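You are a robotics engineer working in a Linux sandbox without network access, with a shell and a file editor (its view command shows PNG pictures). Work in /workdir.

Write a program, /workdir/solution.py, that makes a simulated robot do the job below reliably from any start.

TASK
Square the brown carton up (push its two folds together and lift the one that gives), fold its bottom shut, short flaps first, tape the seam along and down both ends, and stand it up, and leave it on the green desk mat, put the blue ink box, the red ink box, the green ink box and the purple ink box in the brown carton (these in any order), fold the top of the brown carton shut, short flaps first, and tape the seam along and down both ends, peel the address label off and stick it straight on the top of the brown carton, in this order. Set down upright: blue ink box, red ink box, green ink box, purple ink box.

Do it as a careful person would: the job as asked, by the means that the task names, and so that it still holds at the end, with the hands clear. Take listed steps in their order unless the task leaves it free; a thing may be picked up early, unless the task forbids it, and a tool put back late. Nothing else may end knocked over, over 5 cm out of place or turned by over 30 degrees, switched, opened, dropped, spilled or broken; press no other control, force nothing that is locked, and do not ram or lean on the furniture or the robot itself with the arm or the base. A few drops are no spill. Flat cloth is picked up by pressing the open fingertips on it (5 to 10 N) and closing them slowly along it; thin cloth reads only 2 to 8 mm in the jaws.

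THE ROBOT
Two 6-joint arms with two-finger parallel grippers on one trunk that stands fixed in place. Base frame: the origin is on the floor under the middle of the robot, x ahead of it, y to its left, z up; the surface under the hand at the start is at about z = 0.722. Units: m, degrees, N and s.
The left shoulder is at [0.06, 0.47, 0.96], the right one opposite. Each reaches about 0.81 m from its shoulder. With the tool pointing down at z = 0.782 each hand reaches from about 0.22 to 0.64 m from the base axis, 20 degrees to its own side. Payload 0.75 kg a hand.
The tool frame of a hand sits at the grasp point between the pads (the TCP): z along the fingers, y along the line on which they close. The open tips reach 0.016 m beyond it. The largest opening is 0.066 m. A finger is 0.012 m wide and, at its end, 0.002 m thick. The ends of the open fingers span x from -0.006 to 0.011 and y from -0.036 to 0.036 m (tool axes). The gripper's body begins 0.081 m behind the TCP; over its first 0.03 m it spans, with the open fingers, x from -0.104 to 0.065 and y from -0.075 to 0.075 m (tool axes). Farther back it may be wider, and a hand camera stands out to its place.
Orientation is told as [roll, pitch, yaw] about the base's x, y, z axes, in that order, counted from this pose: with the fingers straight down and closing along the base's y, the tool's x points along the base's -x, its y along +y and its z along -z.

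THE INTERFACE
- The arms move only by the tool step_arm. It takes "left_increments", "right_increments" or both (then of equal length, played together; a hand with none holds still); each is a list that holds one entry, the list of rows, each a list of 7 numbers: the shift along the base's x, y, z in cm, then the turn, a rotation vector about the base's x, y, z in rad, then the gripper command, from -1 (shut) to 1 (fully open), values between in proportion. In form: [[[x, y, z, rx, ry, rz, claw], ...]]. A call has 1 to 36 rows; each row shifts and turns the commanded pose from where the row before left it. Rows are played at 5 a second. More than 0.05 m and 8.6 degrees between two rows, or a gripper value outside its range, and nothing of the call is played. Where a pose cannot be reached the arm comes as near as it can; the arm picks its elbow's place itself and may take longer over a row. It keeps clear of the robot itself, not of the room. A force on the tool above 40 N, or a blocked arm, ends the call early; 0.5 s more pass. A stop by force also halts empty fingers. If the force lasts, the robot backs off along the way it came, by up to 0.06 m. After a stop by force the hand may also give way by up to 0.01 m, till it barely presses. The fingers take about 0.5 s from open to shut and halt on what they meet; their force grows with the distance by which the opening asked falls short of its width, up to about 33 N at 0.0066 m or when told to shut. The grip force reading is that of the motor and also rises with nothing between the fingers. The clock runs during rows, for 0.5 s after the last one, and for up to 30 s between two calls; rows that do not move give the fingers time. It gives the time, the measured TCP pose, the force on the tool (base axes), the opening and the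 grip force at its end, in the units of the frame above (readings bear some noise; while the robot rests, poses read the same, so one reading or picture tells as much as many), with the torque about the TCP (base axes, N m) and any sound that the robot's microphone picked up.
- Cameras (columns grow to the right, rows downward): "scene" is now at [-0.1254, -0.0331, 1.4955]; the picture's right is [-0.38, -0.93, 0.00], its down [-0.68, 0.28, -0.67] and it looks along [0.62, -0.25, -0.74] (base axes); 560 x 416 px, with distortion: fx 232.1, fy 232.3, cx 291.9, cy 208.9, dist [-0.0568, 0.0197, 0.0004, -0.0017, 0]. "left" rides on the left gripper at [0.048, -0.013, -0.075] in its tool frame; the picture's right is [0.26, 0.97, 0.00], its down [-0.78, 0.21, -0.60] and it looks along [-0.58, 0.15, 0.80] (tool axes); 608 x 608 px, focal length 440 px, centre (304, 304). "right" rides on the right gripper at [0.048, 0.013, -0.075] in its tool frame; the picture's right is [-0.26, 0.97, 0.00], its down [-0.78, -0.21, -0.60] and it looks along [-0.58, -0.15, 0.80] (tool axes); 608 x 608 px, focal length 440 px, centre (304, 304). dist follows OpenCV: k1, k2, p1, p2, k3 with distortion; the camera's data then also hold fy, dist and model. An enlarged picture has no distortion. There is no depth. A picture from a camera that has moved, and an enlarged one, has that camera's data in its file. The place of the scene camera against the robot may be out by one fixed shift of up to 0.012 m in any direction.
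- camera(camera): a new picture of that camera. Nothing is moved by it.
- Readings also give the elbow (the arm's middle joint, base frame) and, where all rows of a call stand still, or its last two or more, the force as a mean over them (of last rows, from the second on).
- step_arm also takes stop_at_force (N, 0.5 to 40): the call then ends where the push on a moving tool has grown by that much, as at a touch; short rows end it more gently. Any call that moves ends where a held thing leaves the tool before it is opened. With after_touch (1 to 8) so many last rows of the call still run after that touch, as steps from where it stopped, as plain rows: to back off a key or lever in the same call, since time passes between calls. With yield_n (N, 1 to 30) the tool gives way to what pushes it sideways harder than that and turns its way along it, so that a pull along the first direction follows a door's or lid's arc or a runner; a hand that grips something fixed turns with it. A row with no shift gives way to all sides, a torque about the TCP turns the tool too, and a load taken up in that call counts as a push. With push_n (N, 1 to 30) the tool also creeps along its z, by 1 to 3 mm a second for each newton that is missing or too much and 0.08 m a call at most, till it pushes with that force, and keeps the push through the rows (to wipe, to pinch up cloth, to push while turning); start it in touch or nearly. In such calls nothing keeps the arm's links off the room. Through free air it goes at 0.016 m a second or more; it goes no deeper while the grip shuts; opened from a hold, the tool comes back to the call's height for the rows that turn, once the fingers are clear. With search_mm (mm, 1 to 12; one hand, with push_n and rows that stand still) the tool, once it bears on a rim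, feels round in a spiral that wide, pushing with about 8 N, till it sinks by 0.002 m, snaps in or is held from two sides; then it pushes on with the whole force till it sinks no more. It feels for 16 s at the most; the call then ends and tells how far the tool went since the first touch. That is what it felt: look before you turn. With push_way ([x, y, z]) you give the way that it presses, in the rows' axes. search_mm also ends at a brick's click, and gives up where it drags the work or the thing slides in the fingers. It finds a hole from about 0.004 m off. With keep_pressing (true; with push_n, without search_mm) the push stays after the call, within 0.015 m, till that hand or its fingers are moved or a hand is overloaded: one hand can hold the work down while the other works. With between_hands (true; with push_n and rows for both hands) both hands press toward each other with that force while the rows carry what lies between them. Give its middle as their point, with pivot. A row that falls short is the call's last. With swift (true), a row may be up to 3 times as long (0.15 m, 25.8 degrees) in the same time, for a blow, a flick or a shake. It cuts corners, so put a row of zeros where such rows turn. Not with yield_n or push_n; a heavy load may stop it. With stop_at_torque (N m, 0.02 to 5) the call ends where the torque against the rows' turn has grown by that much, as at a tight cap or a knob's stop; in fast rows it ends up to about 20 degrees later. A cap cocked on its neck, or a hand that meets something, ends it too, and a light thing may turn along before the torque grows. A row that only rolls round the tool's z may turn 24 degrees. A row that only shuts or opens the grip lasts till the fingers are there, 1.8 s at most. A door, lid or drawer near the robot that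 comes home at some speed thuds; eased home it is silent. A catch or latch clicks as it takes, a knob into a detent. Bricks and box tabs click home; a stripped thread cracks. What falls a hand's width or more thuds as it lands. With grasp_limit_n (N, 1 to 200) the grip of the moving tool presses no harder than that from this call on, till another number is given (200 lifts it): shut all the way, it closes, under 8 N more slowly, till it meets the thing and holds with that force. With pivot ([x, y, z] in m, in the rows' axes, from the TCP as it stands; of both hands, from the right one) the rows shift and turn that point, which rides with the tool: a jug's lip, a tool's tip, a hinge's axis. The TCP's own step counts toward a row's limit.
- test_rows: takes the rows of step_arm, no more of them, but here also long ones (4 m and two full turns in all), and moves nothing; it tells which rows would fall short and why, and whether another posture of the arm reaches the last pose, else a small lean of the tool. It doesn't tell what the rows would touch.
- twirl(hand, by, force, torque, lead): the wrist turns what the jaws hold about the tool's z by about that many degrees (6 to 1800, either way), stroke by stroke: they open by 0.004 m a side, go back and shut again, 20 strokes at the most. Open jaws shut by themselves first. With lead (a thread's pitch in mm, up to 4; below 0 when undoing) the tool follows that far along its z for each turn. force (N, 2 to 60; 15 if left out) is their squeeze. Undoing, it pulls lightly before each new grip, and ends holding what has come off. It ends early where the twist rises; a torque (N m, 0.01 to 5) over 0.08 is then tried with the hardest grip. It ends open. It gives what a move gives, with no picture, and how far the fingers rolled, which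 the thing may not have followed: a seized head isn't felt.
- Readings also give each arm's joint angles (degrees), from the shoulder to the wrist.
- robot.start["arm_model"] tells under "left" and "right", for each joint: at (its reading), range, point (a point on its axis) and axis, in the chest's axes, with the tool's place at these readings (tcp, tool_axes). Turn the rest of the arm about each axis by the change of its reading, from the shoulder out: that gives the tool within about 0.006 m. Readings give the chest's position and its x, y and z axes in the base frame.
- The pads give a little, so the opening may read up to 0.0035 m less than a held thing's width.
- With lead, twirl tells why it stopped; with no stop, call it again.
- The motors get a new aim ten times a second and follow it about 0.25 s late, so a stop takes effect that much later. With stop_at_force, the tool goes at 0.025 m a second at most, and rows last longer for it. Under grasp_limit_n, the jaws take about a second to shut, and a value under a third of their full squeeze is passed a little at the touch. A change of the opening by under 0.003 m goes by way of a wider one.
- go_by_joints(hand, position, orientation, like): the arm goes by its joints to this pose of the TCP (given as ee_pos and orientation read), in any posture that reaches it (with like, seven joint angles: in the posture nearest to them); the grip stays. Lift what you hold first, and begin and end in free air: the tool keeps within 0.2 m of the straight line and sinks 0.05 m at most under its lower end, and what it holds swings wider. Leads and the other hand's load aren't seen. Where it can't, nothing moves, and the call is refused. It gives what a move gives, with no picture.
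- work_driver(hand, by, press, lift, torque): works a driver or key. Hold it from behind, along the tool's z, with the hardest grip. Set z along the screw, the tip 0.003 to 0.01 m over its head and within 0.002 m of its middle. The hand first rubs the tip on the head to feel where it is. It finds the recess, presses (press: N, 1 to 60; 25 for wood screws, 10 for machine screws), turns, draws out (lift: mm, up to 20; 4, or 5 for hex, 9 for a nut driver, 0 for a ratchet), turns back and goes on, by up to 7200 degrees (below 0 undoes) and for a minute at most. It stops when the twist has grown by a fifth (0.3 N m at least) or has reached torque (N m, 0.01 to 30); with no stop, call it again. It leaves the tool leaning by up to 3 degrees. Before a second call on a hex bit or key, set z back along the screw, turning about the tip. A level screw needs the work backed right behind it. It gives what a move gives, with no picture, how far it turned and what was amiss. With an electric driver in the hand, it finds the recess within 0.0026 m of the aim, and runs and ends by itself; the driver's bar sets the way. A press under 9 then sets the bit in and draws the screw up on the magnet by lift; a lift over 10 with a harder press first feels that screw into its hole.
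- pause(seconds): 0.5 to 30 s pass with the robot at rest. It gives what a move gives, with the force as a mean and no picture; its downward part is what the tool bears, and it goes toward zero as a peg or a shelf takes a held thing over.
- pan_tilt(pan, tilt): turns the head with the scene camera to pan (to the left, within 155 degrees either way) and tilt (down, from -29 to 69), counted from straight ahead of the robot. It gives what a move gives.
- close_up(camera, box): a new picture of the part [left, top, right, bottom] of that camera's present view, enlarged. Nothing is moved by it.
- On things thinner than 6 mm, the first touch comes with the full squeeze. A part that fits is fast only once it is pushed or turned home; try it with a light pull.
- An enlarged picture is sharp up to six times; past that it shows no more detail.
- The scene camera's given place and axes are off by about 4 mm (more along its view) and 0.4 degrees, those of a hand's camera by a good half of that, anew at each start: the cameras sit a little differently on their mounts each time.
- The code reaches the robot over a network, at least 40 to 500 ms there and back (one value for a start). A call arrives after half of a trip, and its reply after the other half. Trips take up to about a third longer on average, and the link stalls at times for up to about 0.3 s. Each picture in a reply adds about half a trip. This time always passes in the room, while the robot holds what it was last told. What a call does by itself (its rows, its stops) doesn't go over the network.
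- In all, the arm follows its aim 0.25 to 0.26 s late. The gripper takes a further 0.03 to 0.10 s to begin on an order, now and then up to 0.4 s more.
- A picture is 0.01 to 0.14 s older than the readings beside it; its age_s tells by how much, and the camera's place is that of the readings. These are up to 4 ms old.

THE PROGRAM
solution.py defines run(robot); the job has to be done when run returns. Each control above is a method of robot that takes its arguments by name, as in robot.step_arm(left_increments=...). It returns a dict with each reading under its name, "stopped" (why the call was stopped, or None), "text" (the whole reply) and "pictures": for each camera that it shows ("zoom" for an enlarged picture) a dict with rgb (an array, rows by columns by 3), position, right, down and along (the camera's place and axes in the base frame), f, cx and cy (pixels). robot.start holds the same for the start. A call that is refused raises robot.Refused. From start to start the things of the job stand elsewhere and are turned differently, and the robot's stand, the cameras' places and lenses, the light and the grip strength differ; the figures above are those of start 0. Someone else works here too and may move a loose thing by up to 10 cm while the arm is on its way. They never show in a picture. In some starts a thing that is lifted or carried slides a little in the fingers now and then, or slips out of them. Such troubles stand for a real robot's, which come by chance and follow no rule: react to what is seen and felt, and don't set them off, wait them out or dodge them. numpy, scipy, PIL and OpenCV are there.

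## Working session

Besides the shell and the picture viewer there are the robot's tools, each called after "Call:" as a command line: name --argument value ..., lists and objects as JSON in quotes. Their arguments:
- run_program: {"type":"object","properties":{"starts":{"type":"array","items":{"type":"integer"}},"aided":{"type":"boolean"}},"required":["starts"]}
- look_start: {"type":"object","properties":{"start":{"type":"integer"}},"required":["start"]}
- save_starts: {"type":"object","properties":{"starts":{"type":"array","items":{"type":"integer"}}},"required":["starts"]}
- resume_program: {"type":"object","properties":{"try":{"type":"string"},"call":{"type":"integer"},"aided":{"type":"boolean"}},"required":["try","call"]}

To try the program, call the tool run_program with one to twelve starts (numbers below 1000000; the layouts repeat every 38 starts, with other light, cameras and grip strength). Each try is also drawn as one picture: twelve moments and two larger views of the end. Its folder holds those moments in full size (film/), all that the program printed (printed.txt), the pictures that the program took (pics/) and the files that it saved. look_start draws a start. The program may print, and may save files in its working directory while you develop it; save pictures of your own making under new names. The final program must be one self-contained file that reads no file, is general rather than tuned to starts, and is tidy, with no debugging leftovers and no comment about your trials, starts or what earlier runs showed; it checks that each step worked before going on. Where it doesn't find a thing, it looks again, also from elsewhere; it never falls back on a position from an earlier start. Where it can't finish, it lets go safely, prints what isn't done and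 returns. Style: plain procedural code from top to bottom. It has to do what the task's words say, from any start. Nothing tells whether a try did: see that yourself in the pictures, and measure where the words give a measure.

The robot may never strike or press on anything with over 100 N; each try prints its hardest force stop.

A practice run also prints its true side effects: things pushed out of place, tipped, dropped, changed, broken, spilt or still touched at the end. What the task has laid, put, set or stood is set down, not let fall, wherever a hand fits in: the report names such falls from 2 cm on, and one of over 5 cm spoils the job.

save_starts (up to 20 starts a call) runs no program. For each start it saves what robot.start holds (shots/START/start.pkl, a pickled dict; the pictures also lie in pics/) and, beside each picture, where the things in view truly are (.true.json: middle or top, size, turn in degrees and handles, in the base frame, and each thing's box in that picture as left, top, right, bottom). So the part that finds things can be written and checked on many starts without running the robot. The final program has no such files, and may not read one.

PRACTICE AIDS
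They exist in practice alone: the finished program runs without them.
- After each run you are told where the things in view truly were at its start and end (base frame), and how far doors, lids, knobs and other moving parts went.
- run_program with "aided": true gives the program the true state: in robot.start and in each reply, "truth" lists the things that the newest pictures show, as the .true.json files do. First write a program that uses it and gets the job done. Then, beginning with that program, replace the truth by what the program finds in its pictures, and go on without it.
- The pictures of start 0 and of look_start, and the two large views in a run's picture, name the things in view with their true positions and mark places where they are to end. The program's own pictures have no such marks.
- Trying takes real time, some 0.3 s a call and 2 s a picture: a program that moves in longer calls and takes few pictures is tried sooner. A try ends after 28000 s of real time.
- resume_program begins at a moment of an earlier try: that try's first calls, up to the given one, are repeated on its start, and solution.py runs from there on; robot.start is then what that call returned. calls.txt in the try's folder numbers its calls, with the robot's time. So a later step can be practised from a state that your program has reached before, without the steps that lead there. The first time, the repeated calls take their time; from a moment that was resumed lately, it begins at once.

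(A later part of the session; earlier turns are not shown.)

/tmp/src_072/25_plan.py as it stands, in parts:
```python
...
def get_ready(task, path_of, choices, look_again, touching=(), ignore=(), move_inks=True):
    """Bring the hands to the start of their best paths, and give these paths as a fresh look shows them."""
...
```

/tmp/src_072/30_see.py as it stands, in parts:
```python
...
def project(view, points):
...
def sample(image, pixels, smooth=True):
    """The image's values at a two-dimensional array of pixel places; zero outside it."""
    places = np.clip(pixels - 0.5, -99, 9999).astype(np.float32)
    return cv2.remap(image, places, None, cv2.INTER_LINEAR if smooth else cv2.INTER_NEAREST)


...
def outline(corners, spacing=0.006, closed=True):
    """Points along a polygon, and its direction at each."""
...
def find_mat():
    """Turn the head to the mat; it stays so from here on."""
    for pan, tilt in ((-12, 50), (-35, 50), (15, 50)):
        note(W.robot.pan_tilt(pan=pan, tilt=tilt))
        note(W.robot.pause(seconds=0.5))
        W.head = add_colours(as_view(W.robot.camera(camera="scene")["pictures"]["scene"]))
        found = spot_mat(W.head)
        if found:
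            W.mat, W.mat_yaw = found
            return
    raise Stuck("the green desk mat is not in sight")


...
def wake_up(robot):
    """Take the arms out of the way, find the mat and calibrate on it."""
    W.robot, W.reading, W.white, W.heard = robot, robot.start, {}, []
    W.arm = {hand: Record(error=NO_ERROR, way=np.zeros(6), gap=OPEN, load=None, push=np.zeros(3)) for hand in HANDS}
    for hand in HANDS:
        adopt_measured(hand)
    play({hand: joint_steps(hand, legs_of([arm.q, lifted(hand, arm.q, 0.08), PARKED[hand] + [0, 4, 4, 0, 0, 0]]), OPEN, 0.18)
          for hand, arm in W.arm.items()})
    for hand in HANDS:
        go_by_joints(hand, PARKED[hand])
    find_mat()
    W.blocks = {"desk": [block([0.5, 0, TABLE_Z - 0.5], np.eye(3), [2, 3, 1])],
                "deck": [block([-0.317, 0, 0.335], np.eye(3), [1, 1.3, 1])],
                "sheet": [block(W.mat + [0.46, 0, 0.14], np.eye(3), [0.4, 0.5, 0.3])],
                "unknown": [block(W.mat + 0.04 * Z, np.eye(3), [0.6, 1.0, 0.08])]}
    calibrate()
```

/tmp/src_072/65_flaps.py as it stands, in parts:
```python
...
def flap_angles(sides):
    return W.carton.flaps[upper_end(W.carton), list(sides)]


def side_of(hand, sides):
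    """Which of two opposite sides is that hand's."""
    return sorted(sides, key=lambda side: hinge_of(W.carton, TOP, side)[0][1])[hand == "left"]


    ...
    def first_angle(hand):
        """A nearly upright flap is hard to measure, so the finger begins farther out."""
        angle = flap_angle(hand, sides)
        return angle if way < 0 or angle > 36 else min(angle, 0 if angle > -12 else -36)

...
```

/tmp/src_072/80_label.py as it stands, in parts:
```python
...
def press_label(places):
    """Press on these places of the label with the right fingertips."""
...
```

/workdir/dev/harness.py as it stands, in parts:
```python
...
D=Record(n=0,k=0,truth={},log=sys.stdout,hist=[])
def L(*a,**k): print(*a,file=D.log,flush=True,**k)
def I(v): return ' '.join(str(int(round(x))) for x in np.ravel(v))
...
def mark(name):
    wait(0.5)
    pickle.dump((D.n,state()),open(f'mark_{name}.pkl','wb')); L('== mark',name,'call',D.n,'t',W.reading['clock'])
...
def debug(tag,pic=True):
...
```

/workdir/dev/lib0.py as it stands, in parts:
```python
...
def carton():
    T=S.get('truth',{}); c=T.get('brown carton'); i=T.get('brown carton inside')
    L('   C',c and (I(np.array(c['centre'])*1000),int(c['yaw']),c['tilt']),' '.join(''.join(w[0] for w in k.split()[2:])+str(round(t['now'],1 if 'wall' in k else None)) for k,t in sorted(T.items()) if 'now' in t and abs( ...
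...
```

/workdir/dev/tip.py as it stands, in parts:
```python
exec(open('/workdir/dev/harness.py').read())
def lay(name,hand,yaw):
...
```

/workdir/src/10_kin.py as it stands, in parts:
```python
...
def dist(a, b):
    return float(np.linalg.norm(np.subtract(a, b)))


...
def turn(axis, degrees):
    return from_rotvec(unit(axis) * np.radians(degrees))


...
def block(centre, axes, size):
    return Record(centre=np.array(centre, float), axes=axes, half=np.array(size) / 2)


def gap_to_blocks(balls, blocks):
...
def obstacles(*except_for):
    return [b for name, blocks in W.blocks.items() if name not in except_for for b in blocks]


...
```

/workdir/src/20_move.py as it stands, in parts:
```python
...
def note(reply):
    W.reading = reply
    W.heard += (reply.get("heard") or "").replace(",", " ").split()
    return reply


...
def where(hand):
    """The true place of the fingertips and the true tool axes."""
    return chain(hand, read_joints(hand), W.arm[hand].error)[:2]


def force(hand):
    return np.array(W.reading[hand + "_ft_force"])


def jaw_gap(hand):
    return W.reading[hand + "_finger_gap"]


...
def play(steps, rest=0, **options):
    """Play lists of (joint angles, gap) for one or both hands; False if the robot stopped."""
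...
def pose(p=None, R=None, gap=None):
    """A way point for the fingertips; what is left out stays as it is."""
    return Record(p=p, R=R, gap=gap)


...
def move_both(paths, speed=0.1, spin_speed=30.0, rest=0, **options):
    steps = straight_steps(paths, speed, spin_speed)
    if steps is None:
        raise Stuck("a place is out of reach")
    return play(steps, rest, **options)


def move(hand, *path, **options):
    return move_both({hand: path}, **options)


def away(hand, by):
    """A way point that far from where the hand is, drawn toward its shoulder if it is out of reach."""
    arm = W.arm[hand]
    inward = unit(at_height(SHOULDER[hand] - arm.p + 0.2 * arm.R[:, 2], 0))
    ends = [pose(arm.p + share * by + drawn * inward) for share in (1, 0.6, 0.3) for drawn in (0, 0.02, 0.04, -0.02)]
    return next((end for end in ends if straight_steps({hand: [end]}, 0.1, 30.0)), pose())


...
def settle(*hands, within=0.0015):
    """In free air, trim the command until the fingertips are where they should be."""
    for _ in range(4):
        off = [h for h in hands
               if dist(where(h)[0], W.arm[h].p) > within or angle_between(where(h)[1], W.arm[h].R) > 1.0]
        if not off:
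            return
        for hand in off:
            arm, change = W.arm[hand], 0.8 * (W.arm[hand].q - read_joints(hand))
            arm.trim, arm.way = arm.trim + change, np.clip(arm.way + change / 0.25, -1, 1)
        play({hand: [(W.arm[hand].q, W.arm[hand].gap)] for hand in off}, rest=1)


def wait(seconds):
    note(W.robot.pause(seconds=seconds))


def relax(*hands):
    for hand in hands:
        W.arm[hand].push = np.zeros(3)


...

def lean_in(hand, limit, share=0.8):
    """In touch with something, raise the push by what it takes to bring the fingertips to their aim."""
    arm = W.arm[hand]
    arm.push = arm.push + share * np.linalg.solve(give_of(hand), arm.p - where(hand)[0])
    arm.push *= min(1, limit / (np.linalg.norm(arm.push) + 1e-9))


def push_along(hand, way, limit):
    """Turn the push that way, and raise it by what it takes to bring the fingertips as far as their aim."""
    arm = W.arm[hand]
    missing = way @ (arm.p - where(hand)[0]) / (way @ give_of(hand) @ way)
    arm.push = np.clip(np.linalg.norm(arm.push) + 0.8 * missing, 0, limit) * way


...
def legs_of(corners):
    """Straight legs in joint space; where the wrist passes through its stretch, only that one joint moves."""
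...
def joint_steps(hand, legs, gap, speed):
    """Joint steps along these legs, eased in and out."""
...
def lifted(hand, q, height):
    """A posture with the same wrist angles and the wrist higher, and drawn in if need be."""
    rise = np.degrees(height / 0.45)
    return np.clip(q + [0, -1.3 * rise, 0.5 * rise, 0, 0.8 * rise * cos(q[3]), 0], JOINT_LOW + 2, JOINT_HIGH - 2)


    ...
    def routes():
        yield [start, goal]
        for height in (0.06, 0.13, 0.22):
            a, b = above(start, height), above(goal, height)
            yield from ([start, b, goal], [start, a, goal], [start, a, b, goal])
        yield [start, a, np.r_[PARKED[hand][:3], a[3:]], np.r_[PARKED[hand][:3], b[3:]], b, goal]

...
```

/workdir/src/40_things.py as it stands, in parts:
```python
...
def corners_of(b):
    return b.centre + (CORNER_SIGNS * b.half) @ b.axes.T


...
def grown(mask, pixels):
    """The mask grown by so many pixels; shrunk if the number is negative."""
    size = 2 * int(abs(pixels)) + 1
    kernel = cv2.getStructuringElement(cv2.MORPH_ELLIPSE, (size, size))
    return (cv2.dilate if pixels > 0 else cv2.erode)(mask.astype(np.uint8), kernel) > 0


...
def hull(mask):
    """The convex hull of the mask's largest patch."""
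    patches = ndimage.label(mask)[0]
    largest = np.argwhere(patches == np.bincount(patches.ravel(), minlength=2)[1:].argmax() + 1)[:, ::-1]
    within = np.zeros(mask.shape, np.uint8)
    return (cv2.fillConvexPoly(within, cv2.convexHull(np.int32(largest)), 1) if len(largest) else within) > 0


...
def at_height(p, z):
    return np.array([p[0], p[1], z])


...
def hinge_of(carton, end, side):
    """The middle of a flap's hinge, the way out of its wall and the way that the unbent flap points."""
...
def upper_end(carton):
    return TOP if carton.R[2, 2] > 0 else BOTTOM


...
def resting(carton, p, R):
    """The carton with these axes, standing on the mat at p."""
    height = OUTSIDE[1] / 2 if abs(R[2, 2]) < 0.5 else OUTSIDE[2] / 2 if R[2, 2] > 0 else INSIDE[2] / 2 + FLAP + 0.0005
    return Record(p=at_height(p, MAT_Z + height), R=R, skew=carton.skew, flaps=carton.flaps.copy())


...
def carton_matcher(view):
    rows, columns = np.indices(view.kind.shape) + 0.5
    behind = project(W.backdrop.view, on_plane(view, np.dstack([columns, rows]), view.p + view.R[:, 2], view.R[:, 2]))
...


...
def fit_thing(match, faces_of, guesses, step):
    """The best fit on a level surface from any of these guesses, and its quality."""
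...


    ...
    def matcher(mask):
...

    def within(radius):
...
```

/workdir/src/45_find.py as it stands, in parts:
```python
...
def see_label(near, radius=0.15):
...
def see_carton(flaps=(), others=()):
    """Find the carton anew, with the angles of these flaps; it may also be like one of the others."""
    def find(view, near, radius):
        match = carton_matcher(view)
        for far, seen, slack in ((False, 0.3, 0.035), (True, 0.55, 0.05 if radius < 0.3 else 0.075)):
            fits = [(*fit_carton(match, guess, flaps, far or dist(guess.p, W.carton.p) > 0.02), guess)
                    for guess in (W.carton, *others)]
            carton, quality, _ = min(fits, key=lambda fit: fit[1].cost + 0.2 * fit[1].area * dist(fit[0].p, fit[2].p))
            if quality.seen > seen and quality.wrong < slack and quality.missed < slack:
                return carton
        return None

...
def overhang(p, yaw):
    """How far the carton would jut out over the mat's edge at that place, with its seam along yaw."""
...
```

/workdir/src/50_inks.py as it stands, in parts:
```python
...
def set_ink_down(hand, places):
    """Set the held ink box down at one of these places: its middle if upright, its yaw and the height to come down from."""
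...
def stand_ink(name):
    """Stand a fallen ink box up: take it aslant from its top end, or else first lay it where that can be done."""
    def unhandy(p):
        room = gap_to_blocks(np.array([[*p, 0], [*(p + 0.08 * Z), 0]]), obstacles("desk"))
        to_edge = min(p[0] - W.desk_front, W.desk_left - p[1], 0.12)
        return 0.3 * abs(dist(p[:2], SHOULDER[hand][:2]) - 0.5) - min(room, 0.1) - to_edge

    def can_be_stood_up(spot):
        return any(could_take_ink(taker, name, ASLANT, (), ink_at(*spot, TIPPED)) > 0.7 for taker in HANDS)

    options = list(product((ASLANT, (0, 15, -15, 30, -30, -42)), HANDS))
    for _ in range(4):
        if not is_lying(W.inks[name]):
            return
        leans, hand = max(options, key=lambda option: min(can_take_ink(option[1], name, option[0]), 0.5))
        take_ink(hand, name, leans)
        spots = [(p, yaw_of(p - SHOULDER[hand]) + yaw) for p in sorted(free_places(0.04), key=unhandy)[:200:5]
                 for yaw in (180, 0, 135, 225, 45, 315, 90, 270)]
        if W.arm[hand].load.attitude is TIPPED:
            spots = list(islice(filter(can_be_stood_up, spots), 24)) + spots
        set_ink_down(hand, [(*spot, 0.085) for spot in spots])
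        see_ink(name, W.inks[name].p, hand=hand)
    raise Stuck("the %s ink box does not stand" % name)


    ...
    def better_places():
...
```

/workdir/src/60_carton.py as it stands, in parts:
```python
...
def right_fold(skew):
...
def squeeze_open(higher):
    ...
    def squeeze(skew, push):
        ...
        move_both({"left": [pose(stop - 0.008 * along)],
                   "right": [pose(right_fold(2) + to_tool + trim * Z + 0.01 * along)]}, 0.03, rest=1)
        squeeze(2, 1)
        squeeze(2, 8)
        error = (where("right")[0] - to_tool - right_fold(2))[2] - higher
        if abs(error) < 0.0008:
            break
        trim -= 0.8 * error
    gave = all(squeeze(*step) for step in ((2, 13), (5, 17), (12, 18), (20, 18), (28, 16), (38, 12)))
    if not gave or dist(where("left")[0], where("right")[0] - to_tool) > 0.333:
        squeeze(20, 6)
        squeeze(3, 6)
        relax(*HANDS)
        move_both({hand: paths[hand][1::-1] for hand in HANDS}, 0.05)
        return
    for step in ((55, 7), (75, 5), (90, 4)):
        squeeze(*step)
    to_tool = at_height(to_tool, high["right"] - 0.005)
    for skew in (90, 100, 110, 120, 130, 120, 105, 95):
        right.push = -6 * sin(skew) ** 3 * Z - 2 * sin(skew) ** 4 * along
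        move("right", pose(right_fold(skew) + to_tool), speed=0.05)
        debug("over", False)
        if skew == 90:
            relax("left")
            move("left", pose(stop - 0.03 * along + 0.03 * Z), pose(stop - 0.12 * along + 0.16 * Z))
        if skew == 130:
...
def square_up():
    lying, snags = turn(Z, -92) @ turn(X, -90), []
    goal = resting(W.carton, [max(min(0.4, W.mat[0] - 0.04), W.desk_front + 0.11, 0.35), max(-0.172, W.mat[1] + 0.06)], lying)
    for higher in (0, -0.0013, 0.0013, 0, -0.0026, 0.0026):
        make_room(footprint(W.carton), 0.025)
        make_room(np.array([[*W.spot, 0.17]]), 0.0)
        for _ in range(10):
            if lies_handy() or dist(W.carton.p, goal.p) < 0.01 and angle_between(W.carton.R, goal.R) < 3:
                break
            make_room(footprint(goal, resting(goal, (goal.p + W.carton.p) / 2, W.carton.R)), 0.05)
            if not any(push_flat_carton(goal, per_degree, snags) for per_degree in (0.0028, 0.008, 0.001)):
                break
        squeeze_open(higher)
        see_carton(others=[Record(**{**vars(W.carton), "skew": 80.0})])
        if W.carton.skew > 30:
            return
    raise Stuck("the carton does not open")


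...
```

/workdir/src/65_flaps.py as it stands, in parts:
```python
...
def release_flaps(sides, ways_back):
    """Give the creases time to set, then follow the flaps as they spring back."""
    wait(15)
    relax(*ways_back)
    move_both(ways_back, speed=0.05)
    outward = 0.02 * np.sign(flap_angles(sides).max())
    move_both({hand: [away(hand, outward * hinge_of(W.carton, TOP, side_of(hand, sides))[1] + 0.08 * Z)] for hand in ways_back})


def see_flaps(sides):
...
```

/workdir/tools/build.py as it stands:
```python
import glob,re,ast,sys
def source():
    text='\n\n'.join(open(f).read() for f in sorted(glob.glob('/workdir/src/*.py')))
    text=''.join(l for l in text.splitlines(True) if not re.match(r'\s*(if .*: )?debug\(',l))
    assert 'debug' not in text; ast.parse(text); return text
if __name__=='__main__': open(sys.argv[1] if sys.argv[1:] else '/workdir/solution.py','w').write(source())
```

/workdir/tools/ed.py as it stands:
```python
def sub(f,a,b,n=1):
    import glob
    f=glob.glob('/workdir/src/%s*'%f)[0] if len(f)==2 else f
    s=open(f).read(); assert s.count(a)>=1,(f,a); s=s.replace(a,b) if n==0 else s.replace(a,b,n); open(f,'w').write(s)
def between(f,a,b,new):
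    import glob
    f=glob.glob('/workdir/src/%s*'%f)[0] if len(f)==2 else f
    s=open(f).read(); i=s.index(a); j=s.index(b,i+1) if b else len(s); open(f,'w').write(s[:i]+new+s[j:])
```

View /workdir/runs/074_start141/film/10_976s.png

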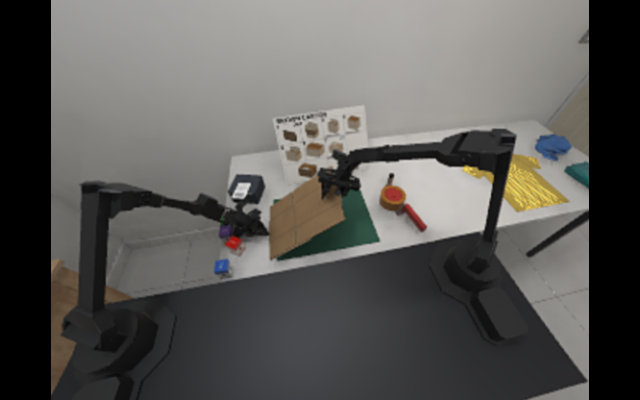

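```bash
cd /workdir && python3 tools/build.py /tmp/sol.py && python3 - <<'EOF'
import ast,re,collections
src=open('/tmp/sol.py').read(); t=ast.parse(src)
names=collections.Counter(n.id for n in ast.walk(t) if isinstance(n,ast.Name) and isinstance(n.ctx,ast.Load))
for n in ast.walk(t):
    if isinstance(n,ast.FunctionDef):
        if names[n.name]==0: print('unused def',n.name)
        loads={x.id for x in ast.walk(n) if isinstance(x,ast.Name) and isinstance(x.ctx,ast.Load)}
        st={x.id for x in ast.walk(n) if isinstance(x,ast.Name) and isinstance(x.ctx,ast.Store)}|{a.arg for a in n.args.args}
        u=st-loads-{'_','hand'}
        if u: print('unused local',n.name,u)
for n in t.body:
    if isinstance(n,ast.Assign):
        for x in ast.walk(n.targets[0]):
            if isinstance(x,ast.Name) and names[x.id]==0: print('unused const',x.id)
attrs=collections.Counter(n.attr for n in ast.walk(t) if isinstance(n,ast.Attribute) and isinstance(n.ctx,ast.Load))
for n in ast.walk(t):
    if isinstance(n,ast.Attribute) and isinstance(n.ctx,ast.Store) and attrs[n.attr]==0: print('unused attr',n.attr,n.lineno)
import builtins
defined=set(dir(builtins))|{n.name for n in ast.walk(t) if isinstance(n,(ast.FunctionDef,ast.ClassDef))}|{n.id for n in ast.walk(t) if isinstance(n,ast.Name) and isinstance(n.ctx,ast.Store)}|{n.arg for n in ast.walk(t) if isinstance(n,ast.arg)}|{(a.asname or a.name) for n in ast.walk(t) if isinstance(n,(ast.Import,ast.ImportFrom)) for a in n.names}|{n.name for n in ast.walk(t) if isinstance(n,ast.ExceptHandler)}
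print('undefined',set(names)-defined)
print(collections.Counter(min(len(l)//10*10,140) for l in src.split('\n') if len(l)>110))
print([l for l in src.split('\n') if 'closed' in l or 'within=' in l])
EOF
```

```text
unused def force
unused def lean_in
unused def run
unused local find {'near'}
unused attr heard 250
unused attr heard 942
undefined set()
Counter({110: 90, 120: 43, 130: 6})
['def settle(*hands, within=0.0015):', 'def outline(corners, spacing=0.006, closed=True):', '    for a, b in zip(corners if closed else corners[:-1], np.roll(corners, -1, 0)):']
```

```bash
cd /workdir && PYTHONPATH=tools python3 - <<'EOF'
from ed import *
between('60','    gave = all(squeeze(*step)','    to_tool = at_height(to_tool, high["right"] - 0.005)','''    for skews, pushes, diagonal in (((2, 5, 12, 20, 28, 38), (13, 17, 18, 18, 16, 12), 0.333), ((55, 75), (7, 5), 0.305)):
        if not all(map(squeeze, skews, pushes)) or dist(where("left")[0], where("right")[0] - to_tool) > diagonal:
            for skew in range(skews[-1] - 18, 0, -17):  # It is still flat, so it is laid down again.
                squeeze(skew, 6)
            relax(*HANDS)
            move_both({hand: paths[hand][1::-1] for hand in HANDS}, 0.05)
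            return
    squeeze(90, 4)
''')
between('20','def force(hand):','def jaw_gap','')
between('20','def lean_in(','def push_along','')
sub('20','''    W.heard += (reply.get("heard") or "").replace(",", " ").split()\n''','')
sub('30','W.robot, W.reading, W.white, W.heard = robot, robot.start, {}, []','W.robot, W.reading, W.white = robot, robot.start, {}')
sub('30','def outline(corners, spacing=0.006, closed=True):','def outline(corners, spacing):')
sub('30','zip(corners if closed else corners[:-1], np.roll','zip(corners, np.roll')
sub('20','def settle(*hands, within=0.0015):','def settle(*hands):')
sub('20','W.arm[h].p) > within or','W.arm[h].p) > 0.0015 or')
s=open('src/30_see.py').read().replace('note(W.robot.pause(seconds=0.5))','wait(0.5)'); open('src/30_see.py','w').write(s)
s=open('dev/harness.py').read().replace("def L(*a,**k)","def force(hand): return np.array(W.reading[hand+'_ft_force'])\ndef L(*a,**k)",1); open('dev/harness.py','w').write(s)
EOF
grep -n "outline(" src/*.py | cut -c1-150; awk 'length>124 && !/debug/ {print FILENAME": "$0}' src/*.py
```

```text
src/30_see.py:115:def outline(corners, spacing):
src/30_see.py:203:    rim, ways = outline(rectangle(MAT_SIZE), 0.008)
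src/60_carton.py:13:    rim, along = (points @ turn(Z, yaw).T for points in outline(rectangle([0.345, 0.25]), 0.03))
src/30_see.py:     play({hand: joint_steps(hand, legs_of([arm.q, lifted(hand, arm.q, 0.08), PARKED[hand] + [0, 4, 4, 0, 0, 0]]), OPEN, 0.18)
src/40_things.py:         guesses = [Record(p=end + by * heading(yaw), R=turn(Z, yaw) @ TIPPED) for yaw in range(0, 360, 15) for by in (-0.024, 0.03)]
src/40_things.py:         ink, quality = fit_thing(match, all_faces, sorted(guesses, key=lambda guess: match(all_faces(guess)).cost)[:8], 0.006)
src/40_things.py:         in_view = sample(np.ones(its.shape, np.uint8), project(view, corners_of(block(ink.p, ink.R, INK))[None]), False).all()
src/40_things.py:     upright, quality = fit_thing(matcher(hull(grown(grown(its, -pixels), pixels) & within(0.045))), cap_faces, guesses, 0.004)
src/50_inks.py:         room = gap_to_blocks(np.array([[*p, 0], [*(p + 0.11 * Z), 0.02]]), obstacles("desk") + list(later) * (giver == taker))
src/50_inks.py:         set_ink_down("left", [(p, yaw, 0.085) for p in sum(better_places(), []) for yaw in (0, 180, -20, 160, -45, 135, -90, 90)])
src/50_inks.py:     loose, balls = [name for name in INKS if name in W.inks and name not in (*W.packed, *except_for)], balls + [0, 0, 0, margin]
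src/60_carton.py:         went = move_both({"left": [pose(stop)], "right": [pose(right_fold(skew) + to_tool + trim * Z)]}, 0.04, rest=2 * (skew < 10))
src/60_carton.py:     goal = resting(W.carton, [max(min(0.4, W.mat[0] - 0.04), W.desk_front + 0.11, 0.35), max(-0.172, W.mat[1] + 0.06)], lying)
src/65_flaps.py:         return way * np.clip(np.linspace(first, last, int((last - first) / 9) + 2), way * first_angle(hand), way * goals[hand])
src/65_flaps.py:     W.carton.flaps[upper_end(W.carton), list(side.values())] = [-8 if goal == BRACING else 0.58 * goal for goal in goals.values()]
src/65_flaps.py:     move_both({hand: [away(hand, outward * hinge_of(W.carton, TOP, side_of(hand, sides))[1] + 0.08 * Z)] for hand in ways_back})
src/70_tape.py:     went = len(path) == 1 or move("right", *(pose(aim.p + beyond, aim.R) for aim in path[1:]), speed=0.03, spin_speed=15, rest=1)
src/70_tape.py:     strokes = [([(-0.03, 0.02, first + 15), (-0.03, -0.062, first)], [(0.017 - r, -0.062, first), (0.017 - r, -0.006, first)]),
src/70_tape.py:                ([(end + 0.008, 0.022, last), (end + 0.008, -0.013, last)], [(end - 0.01, -0.013, last), (end - 0.01, -0.05, last)])]
src/75_pack.py:         choices = [(lean, side, roll) for side in (0, 25, -25, 45) for roll in (0, 180) for lean in (49, 56, 42, 35, 28, 20)]
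src/80_label.py:     _, near, there, *off = get_ready("peel the label", path_of, {"left": choices}, lambda: see_label(W.label.p), ["label"])["left"]
src/80_label.py:     get_ready("press the label", path_of, {"right": list(product((130, 110, 90), (25, 35), (0, 180)))}, lambda: None, CARTON)
src/80_label.py:     press_label([(-0.017, 0), (-0.034, 0), *((along * way, 0.018 * way) for way in (1, -1) for along in (-0.034, 0, 0.034))])
```

```bash
cd /workdir && PYTHONPATH=tools python3 - <<'EOF'
from ed import *
sub('30','''    play({hand: joint_steps(hand, legs_of([arm.q, lifted(hand, arm.q, 0.08), PARKED[hand] + [0, 4, 4, 0, 0, 0]]), OPEN, 0.18)
          for hand, arm in W.arm.items()})
''','''    routes = {hand: [arm.q, lifted(hand, arm.q, 0.08), PARKED[hand] + [0, 4, 4, 0, 0, 0]] for hand, arm in W.arm.items()}
    play({hand: joint_steps(hand, legs_of(route), OPEN, 0.18) for hand, route in routes.items()})
''')
sub('40','''TIPPED) for yaw in range(0, 360, 15) for by in (-0.024, 0.03)]
        ink, quality = fit_thing(match, all_faces, sorted(guesses, key=lambda guess: match(all_faces(guess)).cost)[:8], 0.006)
''','''TIPPED)
                   for yaw in range(0, 360, 15) for by in (-0.024, 0.03)]
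        guesses.sort(key=lambda guess: match(all_faces(guess)).cost)
        ink, quality = fit_thing(match, all_faces, guesses[:8], 0.006)
''')
sub('40','''        in_view = sample(np.ones(its.shape, np.uint8), project(view, corners_of(block(ink.p, ink.R, INK))[None]), False).all()
''','''        corners = project(view, corners_of(block(ink.p, ink.R, INK)))
        in_view = (corners > 0).all() and (corners < its.shape[::-1]).all()
''')
sub('40','''    upright, quality = fit_thing(matcher(hull(grown(grown(its, -pixels), pixels) & within(0.045))), cap_faces, guesses, 0.004)
''','''    cap = hull(grown(grown(its, -pixels), pixels) & within(0.045))
    upright, quality = fit_thing(matcher(cap), cap_faces, guesses, 0.004)
''')
sub('50','''        room = gap_to_blocks(np.array([[*p, 0], [*(p + 0.11 * Z), 0.02]]), obstacles("desk") + list(later) * (giver == taker))
''','''        blocks = obstacles("desk") + list(later) * (giver == taker)
        room = gap_to_blocks(np.array([[*p, 0], [*(p + 0.11 * Z), 0.02]]), blocks)
''')
sub('50','''        set_ink_down("left", [(p, yaw, 0.085) for p in sum(better_places(), []) for yaw in (0, 180, -20, 160, -45, 135, -90, 90)])
''','''        set_ink_down("left", list(product(sum(better_places(), []), (0, 180, -20, 160, -45, 135, -90, 90), (0.085,))))
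''')
sub('50','''    loose, balls = [name for name in INKS if name in W.inks and name not in (*W.packed, *except_for)], balls + [0, 0, 0, margin]
''','''    loose = [name for name in INKS if name in W.inks and name not in (*W.packed, *except_for)]
    balls = balls + [0, 0, 0, margin]
''')
sub('60','''        went = move_both({"left": [pose(stop)], "right": [pose(right_fold(skew) + to_tool + trim * Z)]}, 0.04, rest=2 * (skew < 10))
        debug("arc", False)
        return went
''','''        aims = {"left": [pose(stop)], "right": [pose(right_fold(skew) + to_tool + trim * Z)]}
        return move_both(aims, speed=0.04, rest=2 * (skew < 10))
''')
sub('60','''    lying, snags = turn(Z, -92) @ turn(X, -90), []
    goal = resting(W.carton, [max(min(0.4, W.mat[0] - 0.04), W.desk_front + 0.11, 0.35), max(-0.172, W.mat[1] + 0.06)], lying)
''','''    """Slide the flat carton to where the hands can squeeze it, and squeeze at slightly different heights until it opens."""
    place = [max(min(0.4, W.mat[0] - 0.04), W.desk_front + 0.11, 0.35), max(-0.172, W.mat[1] + 0.06)]
    goal, snags = resting(W.carton, place, turn(Z, -92) @ turn(X, -90)), []
''')
sub('65','''        return way * np.clip(np.linspace(first, last, int((last - first) / 9) + 2), way * first_angle(hand), way * goals[hand])
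''','''        in_step = np.linspace(first, last, int((last - first) / 9) + 2)
        return way * np.clip(in_step, way * first_angle(hand), way * goals[hand])
''')
sub('65','''    W.carton.flaps[upper_end(W.carton), list(side.values())] = [-8 if goal == BRACING else 0.58 * goal for goal in goals.values()]
''','''    for hand, goal in goals.items():
        W.carton.flaps[upper_end(W.carton), side[hand]] = -8 if goal == BRACING else 0.58 * goal
''')
sub('65','''    outward = 0.02 * np.sign(flap_angles(sides).max())
    move_both({hand: [away(hand, outward * hinge_of(W.carton, TOP, side_of(hand, sides))[1] + 0.08 * Z)] for hand in ways_back})
''','''    outward = 0.02 * np.sign(flap_angles(sides).max())
    move_both({hand: [away(hand, outward * hinge_of(W.carton, TOP, side_of(hand, sides))[1] + 0.08 * Z)]
               for hand in ways_back})
''')
sub('70','''    went = len(path) == 1 or move("right", *(pose(aim.p + beyond, aim.R) for aim in path[1:]), speed=0.03, spin_speed=15, rest=1)
''','''    onward = [pose(aim.p + beyond, aim.R) for aim in path[1:]]
    went = not onward or move("right", *onward, speed=0.03, spin_speed=15, rest=1)
''')
sub('70','''(-0.03, -0.062, first)], [(0.017 - r''','''(-0.03, -0.062, first)],
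                [(0.017 - r''')
sub('70','''(end + 0.008, -0.013, last)], [(end - 0.01''','''(end + 0.008, -0.013, last)],
                [(end - 0.01''')
sub('75','''        choices = [(lean, side, roll) for side in (0, 25, -25, 45) for roll in (0, 180) for lean in (49, 56, 42, 35, 28, 20)]
''','')
sub('75','''    for _ in range(4):
        if overhang(W.carton.p, yaw_of''','''    choices = [(lean, side, roll) for side in (0, 25, -25, 45) for roll in (0, 180) for lean in (49, 56, 42, 35, 28, 20)]
    for _ in range(4):
        if overhang(W.carton.p, yaw_of''')
sub('80','''choices}, lambda: see_label(W.label.p), ["label"])["left"]''','''choices},
                                     lambda: see_label(W.label.p), ["label"])["left"]''')
sub('80','''    get_ready("press the label", path_of, {"right": list(product((130, 110, 90), (25, 35), (0, 180)))}, lambda: None, CARTON)
''','''    choices = list(product((130, 110, 90), (25, 35), (0, 180)))
    get_ready("press the label", path_of, {"right": choices}, lambda: None, CARTON)
''')
sub('80','''    press_label([(-0.017, 0), (-0.034, 0), *((along * way, 0.018 * way) for way in (1, -1) for along in (-0.034, 0, 0.034))])
''','''    press_label([(-0.017, 0), (-0.034, 0)])
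    press_label([(along * way, 0.018 * way) for way in (1, -1) for along in (-0.034, 0, 0.034)])
''')
sub('45','''    def find(view, near, radius):
        match = carton_matcher(view)''','''    def find(view, _, radius):
        match = carton_matcher(view)''')
EOF
cat tools/dryall.sh; time bash tools/dryall.sh 2>&1 | tr '\n' ';' | cut -c1-1500; python3 tools/inkfit.py 074_start142 90 178 2>&1 | tail -8; python3 tools/drytip.py 0 1 n=6
```

```text
cd /workdir; (python3 tools/dry.py $(seq 0 2 37) $@ > /tmp/d0.txt 2>&1 & python3 tools/dry.py $(seq 1 2 37) $@ > /tmp/d1.txt 2>&1; wait); sort -n /tmp/d0.txt /tmp/d1.txt | grep -v 'FAIL\|why' | grep . | tr '\n' ';'; echo; grep -h -A1 FAIL /tmp/d0.txt /tmp/d1.txt | grep 'FAIL\|why' | cut -c1-200 | head -24; date
Still running in the background as job /tmp/bash_jobs.1000/154fe6e885e9 (pid 14963).
```

```bash
cd /workdir; cat /tmp/d0.txt /tmp/d1.txt | cut -c1-200 | tr '\n' ';'; ps aux | grep python | head -5 | cut -c1-160; cat /tmp/bash_jobs.1000/154fe6e885e9/stdout | tail -n 12 | cut -c1-300
```

```text
agent    15097  0.0  0.0   4320  2640 ?        S    18:17   0:00 grep python
cd /workdir; (python3 tools/dry.py $(seq 0 2 37) $@ > /tmp/d0.txt 2>&1 & python3 tools/dry.py $(seq 1 2 37) $@ > /tmp/d1.txt 2>&1; wait); sort -n /tmp/d0.txt /tmp/d1.txt | grep -v 'FAIL\|why' | grep . | tr '\n' ';'; echo; grep -h -A1 FAIL /tmp/d0.txt /tmp/d1.txt | grep 'FAIL\|why' | cut -c1-200 | he
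```

```bash
cd /workdir; sleep 170; cat /tmp/d0.txt /tmp/d1.txt | grep -c .; tail -n 12 /tmp/bash_jobs.1000/154fe6e885e9/stdout | cut -c1-200; python3 tools/build.py; python3 -c "import solution"; wc solution.py; rm -rf /tmp/src_075; cp -r src /tmp/src_075; grep -n "open(\|import" solution.py
```

```text
38
cd /workdir; (python3 tools/dry.py $(seq 0 2 37) $@ > /tmp/d0.txt 2>&1 & python3 tools/dry.py $(seq 1 2 37) $@ > /tmp/d1.txt 2>&1; wait); sort -n /tmp/d0.txt /tmp/d1.txt | grep -v 'FAIL\|why' | grep .
0 1623;1 1548;2 1641;3 1525;4 1696;5 1606;6 1560;7 1592;8 1685;9 1588;10 1663;11 1672;12 1620;13 1629;14 1580;15 1738;16 1705;17 1547;18 1491;19 1627;20 1709;21 1758;22 1696;23 1649;24 1608;25 1775;26
  2522  15115 116613 solution.py
2:from contextlib import suppress
3:from functools import partial
4:from itertools import groupby, islice, product
5:from types import SimpleNamespace as Record
7:import cv2
8:import numpy as np
9:from scipy import ndimage
10:from scipy.optimize import least_squares
11:from scipy.spatial.transform import Rotation
1730:def squeeze_open(higher):
1795:        squeeze_open(higher)
```

```bash
cd /workdir; grep -c least_squares solution.py; sed -i '/from scipy.optimize import least_squares/d' src/10_kin.py; python3 tools/build.py; grep -c least_squares solution.py; python3 -c "import solution"; rm -rf /tmp/src_075; cp -r src /tmp/src_075; for i in $(seq 30); do [ -f /tmp/bash_jobs.1000/154fe6e885e9/rc ] && break; sleep 4; done; tail -n 11 /tmp/bash_jobs.1000/154fe6e885e9/stdout | cut -c1-200; grep -c FAIL /tmp/d0.txt /tmp/d1.txt
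```

```text
1
0
cd /workdir; (python3 tools/dry.py $(seq 0 2 37) $@ > /tmp/d0.txt 2>&1 & python3 tools/dry.py $(seq 1 2 37) $@ > /tmp/d1.txt 2>&1; wait); sort -n /tmp/d0.txt /tmp/d1.txt | grep -v 'FAIL\|why' | grep .
0 1623;1 1548;2 1641;3 1525;4 1696;5 1606;6 1560;7 1592;8 1685;9 1588;10 1663;11 1672;12 1620;13 1629;14 1580;15 1738;16 1705;17 1547;18 1491;19 1627;20 1709;21 1758;22 1696;23 1649;24 1608;25 1775;26
/tmp/d0.txt:0
/tmp/d1.txt:0
```

```bash
cd /workdir; kill -- -$(cat /tmp/bash_jobs.1000/154fe6e885e9/pid); cat tools/inkfit.py; time timeout 200 python3 tools/inkfit.py 074_start142 158 159 2>&1 | tail -8 &  timeout 200 python3 tools/drytip.py 0 n=4; wait
```

```text
"find_ink on saved views, both hypotheses: inkfit.py run from to [every]"
import sys; sys.path.insert(0,'/workdir/dev')
from harness import *
run,a,b=sys.argv[1],int(sys.argv[2]),int(sys.argv[3]); ev=int(sys.argv[4]) if len(sys.argv)>4 else 1
fs=sorted(glob.glob(f'/workdir/runs/{run}*/s*.pkl'),key=lambda f:int(f.split('/')[-1].split('_')[1]))
ok=miss=0; D.log=sys.stdout if ev==1 else open("/dev/null","w")
for f in [f for f in fs if a<=int(f.split('/')[-1].split('_')[1])<=b][::ev]:
    n=int(f.split('/')[-1].split('_')[1]); v,T,s,now=pickle.load(open(f,'rb')); load(run,n); cam=f.split('_')[-1][:-4]
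    v=add_colours(v,W.white[cam if cam in HANDS else 'scene']) or v; W.inks={}
    for name in INKS:
        t=now.get(name+' ink box')
        if not t: continue
        c=tw(t['centre']); k=None if dist(v.p,c)/v.f[0]>.00145 or c[2]>.77 else find_ink(v,at_height(c,floor_at(c)+.031),.07,name,True)
        if k is None:
            miss+=1
            if t['tilt']>45: print(n,cam,name,'tipped missed')
            continue
        if t['tilt']>45 or is_lying(k) or dist(k.p,c)>.012: print(n,cam,name,'tilt',t['tilt'],'lying' if is_lying(k) else 'up',mm(k.p-c),'yaw',round(yaw_of(k.R[:,1])),t['yaw'])
        else: ok+=1
print(run,'ok',ok,'miss',miss)
0 ok-107.1 ok69 ok32 ok32
158 tipped 523 175 741 q 0.92 0.55
158 tipped 411 309 741 q 0.92 0.33
159 tipped 383 150 741 q 0.88 0.06
159  blue tilt 90 lying 1 1 0 yaw -89 -91.0
159 tipped 327 282 741 q 0.97 0.25
159 tipped 527 157 741 q 0.78 0.51
159 tipped 444 275 741 q 0.95 0.22
074_start142 ok 4 miss 3bash: kill: (-14963) - No such process

real	0m18.160s
user	0m18.029s
sys	0m0.077s
```

```bash
cd /workdir; python3 tools/build.py /tmp/sol.py; cmp /tmp/sol.py solution.py && echo same; tail -n 11 /tmp/bash_jobs.1000/154fe6e885e9/stdout | cut -c1-160
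```

```text
same
0 1623;1 1548;2 1641;3 1525;4 1696;5 1606;6 1560;7 1592;8 1685;9 1588;10 1663;11 1672;12 1620;13 1629;14 1580;15 1738;16 1705;17 1547;18 1491;19 1627;20 1709;21
164  blue tilt 90 lying 1 0 0 yaw -88 -91.0
164 tipped 339 271 741 q 0.84 0.31
164 tipped 517 178 741 q 0.82 0.26
164 tipped 445 274 741 q 0.91 0.18
177 tipped 408 126 741 q 0.82 0.94
177 tipped 509 176 741 q 0.88 0.47
177 tipped 421 290 741 q 0.97 0.33
074_start142 ok 58 miss 59
0 ok-107.1 ok69 ok31 ok31 ok28 ok31
1 ok-93.1 ok63 ok61 ok27 ok60 ok61
```

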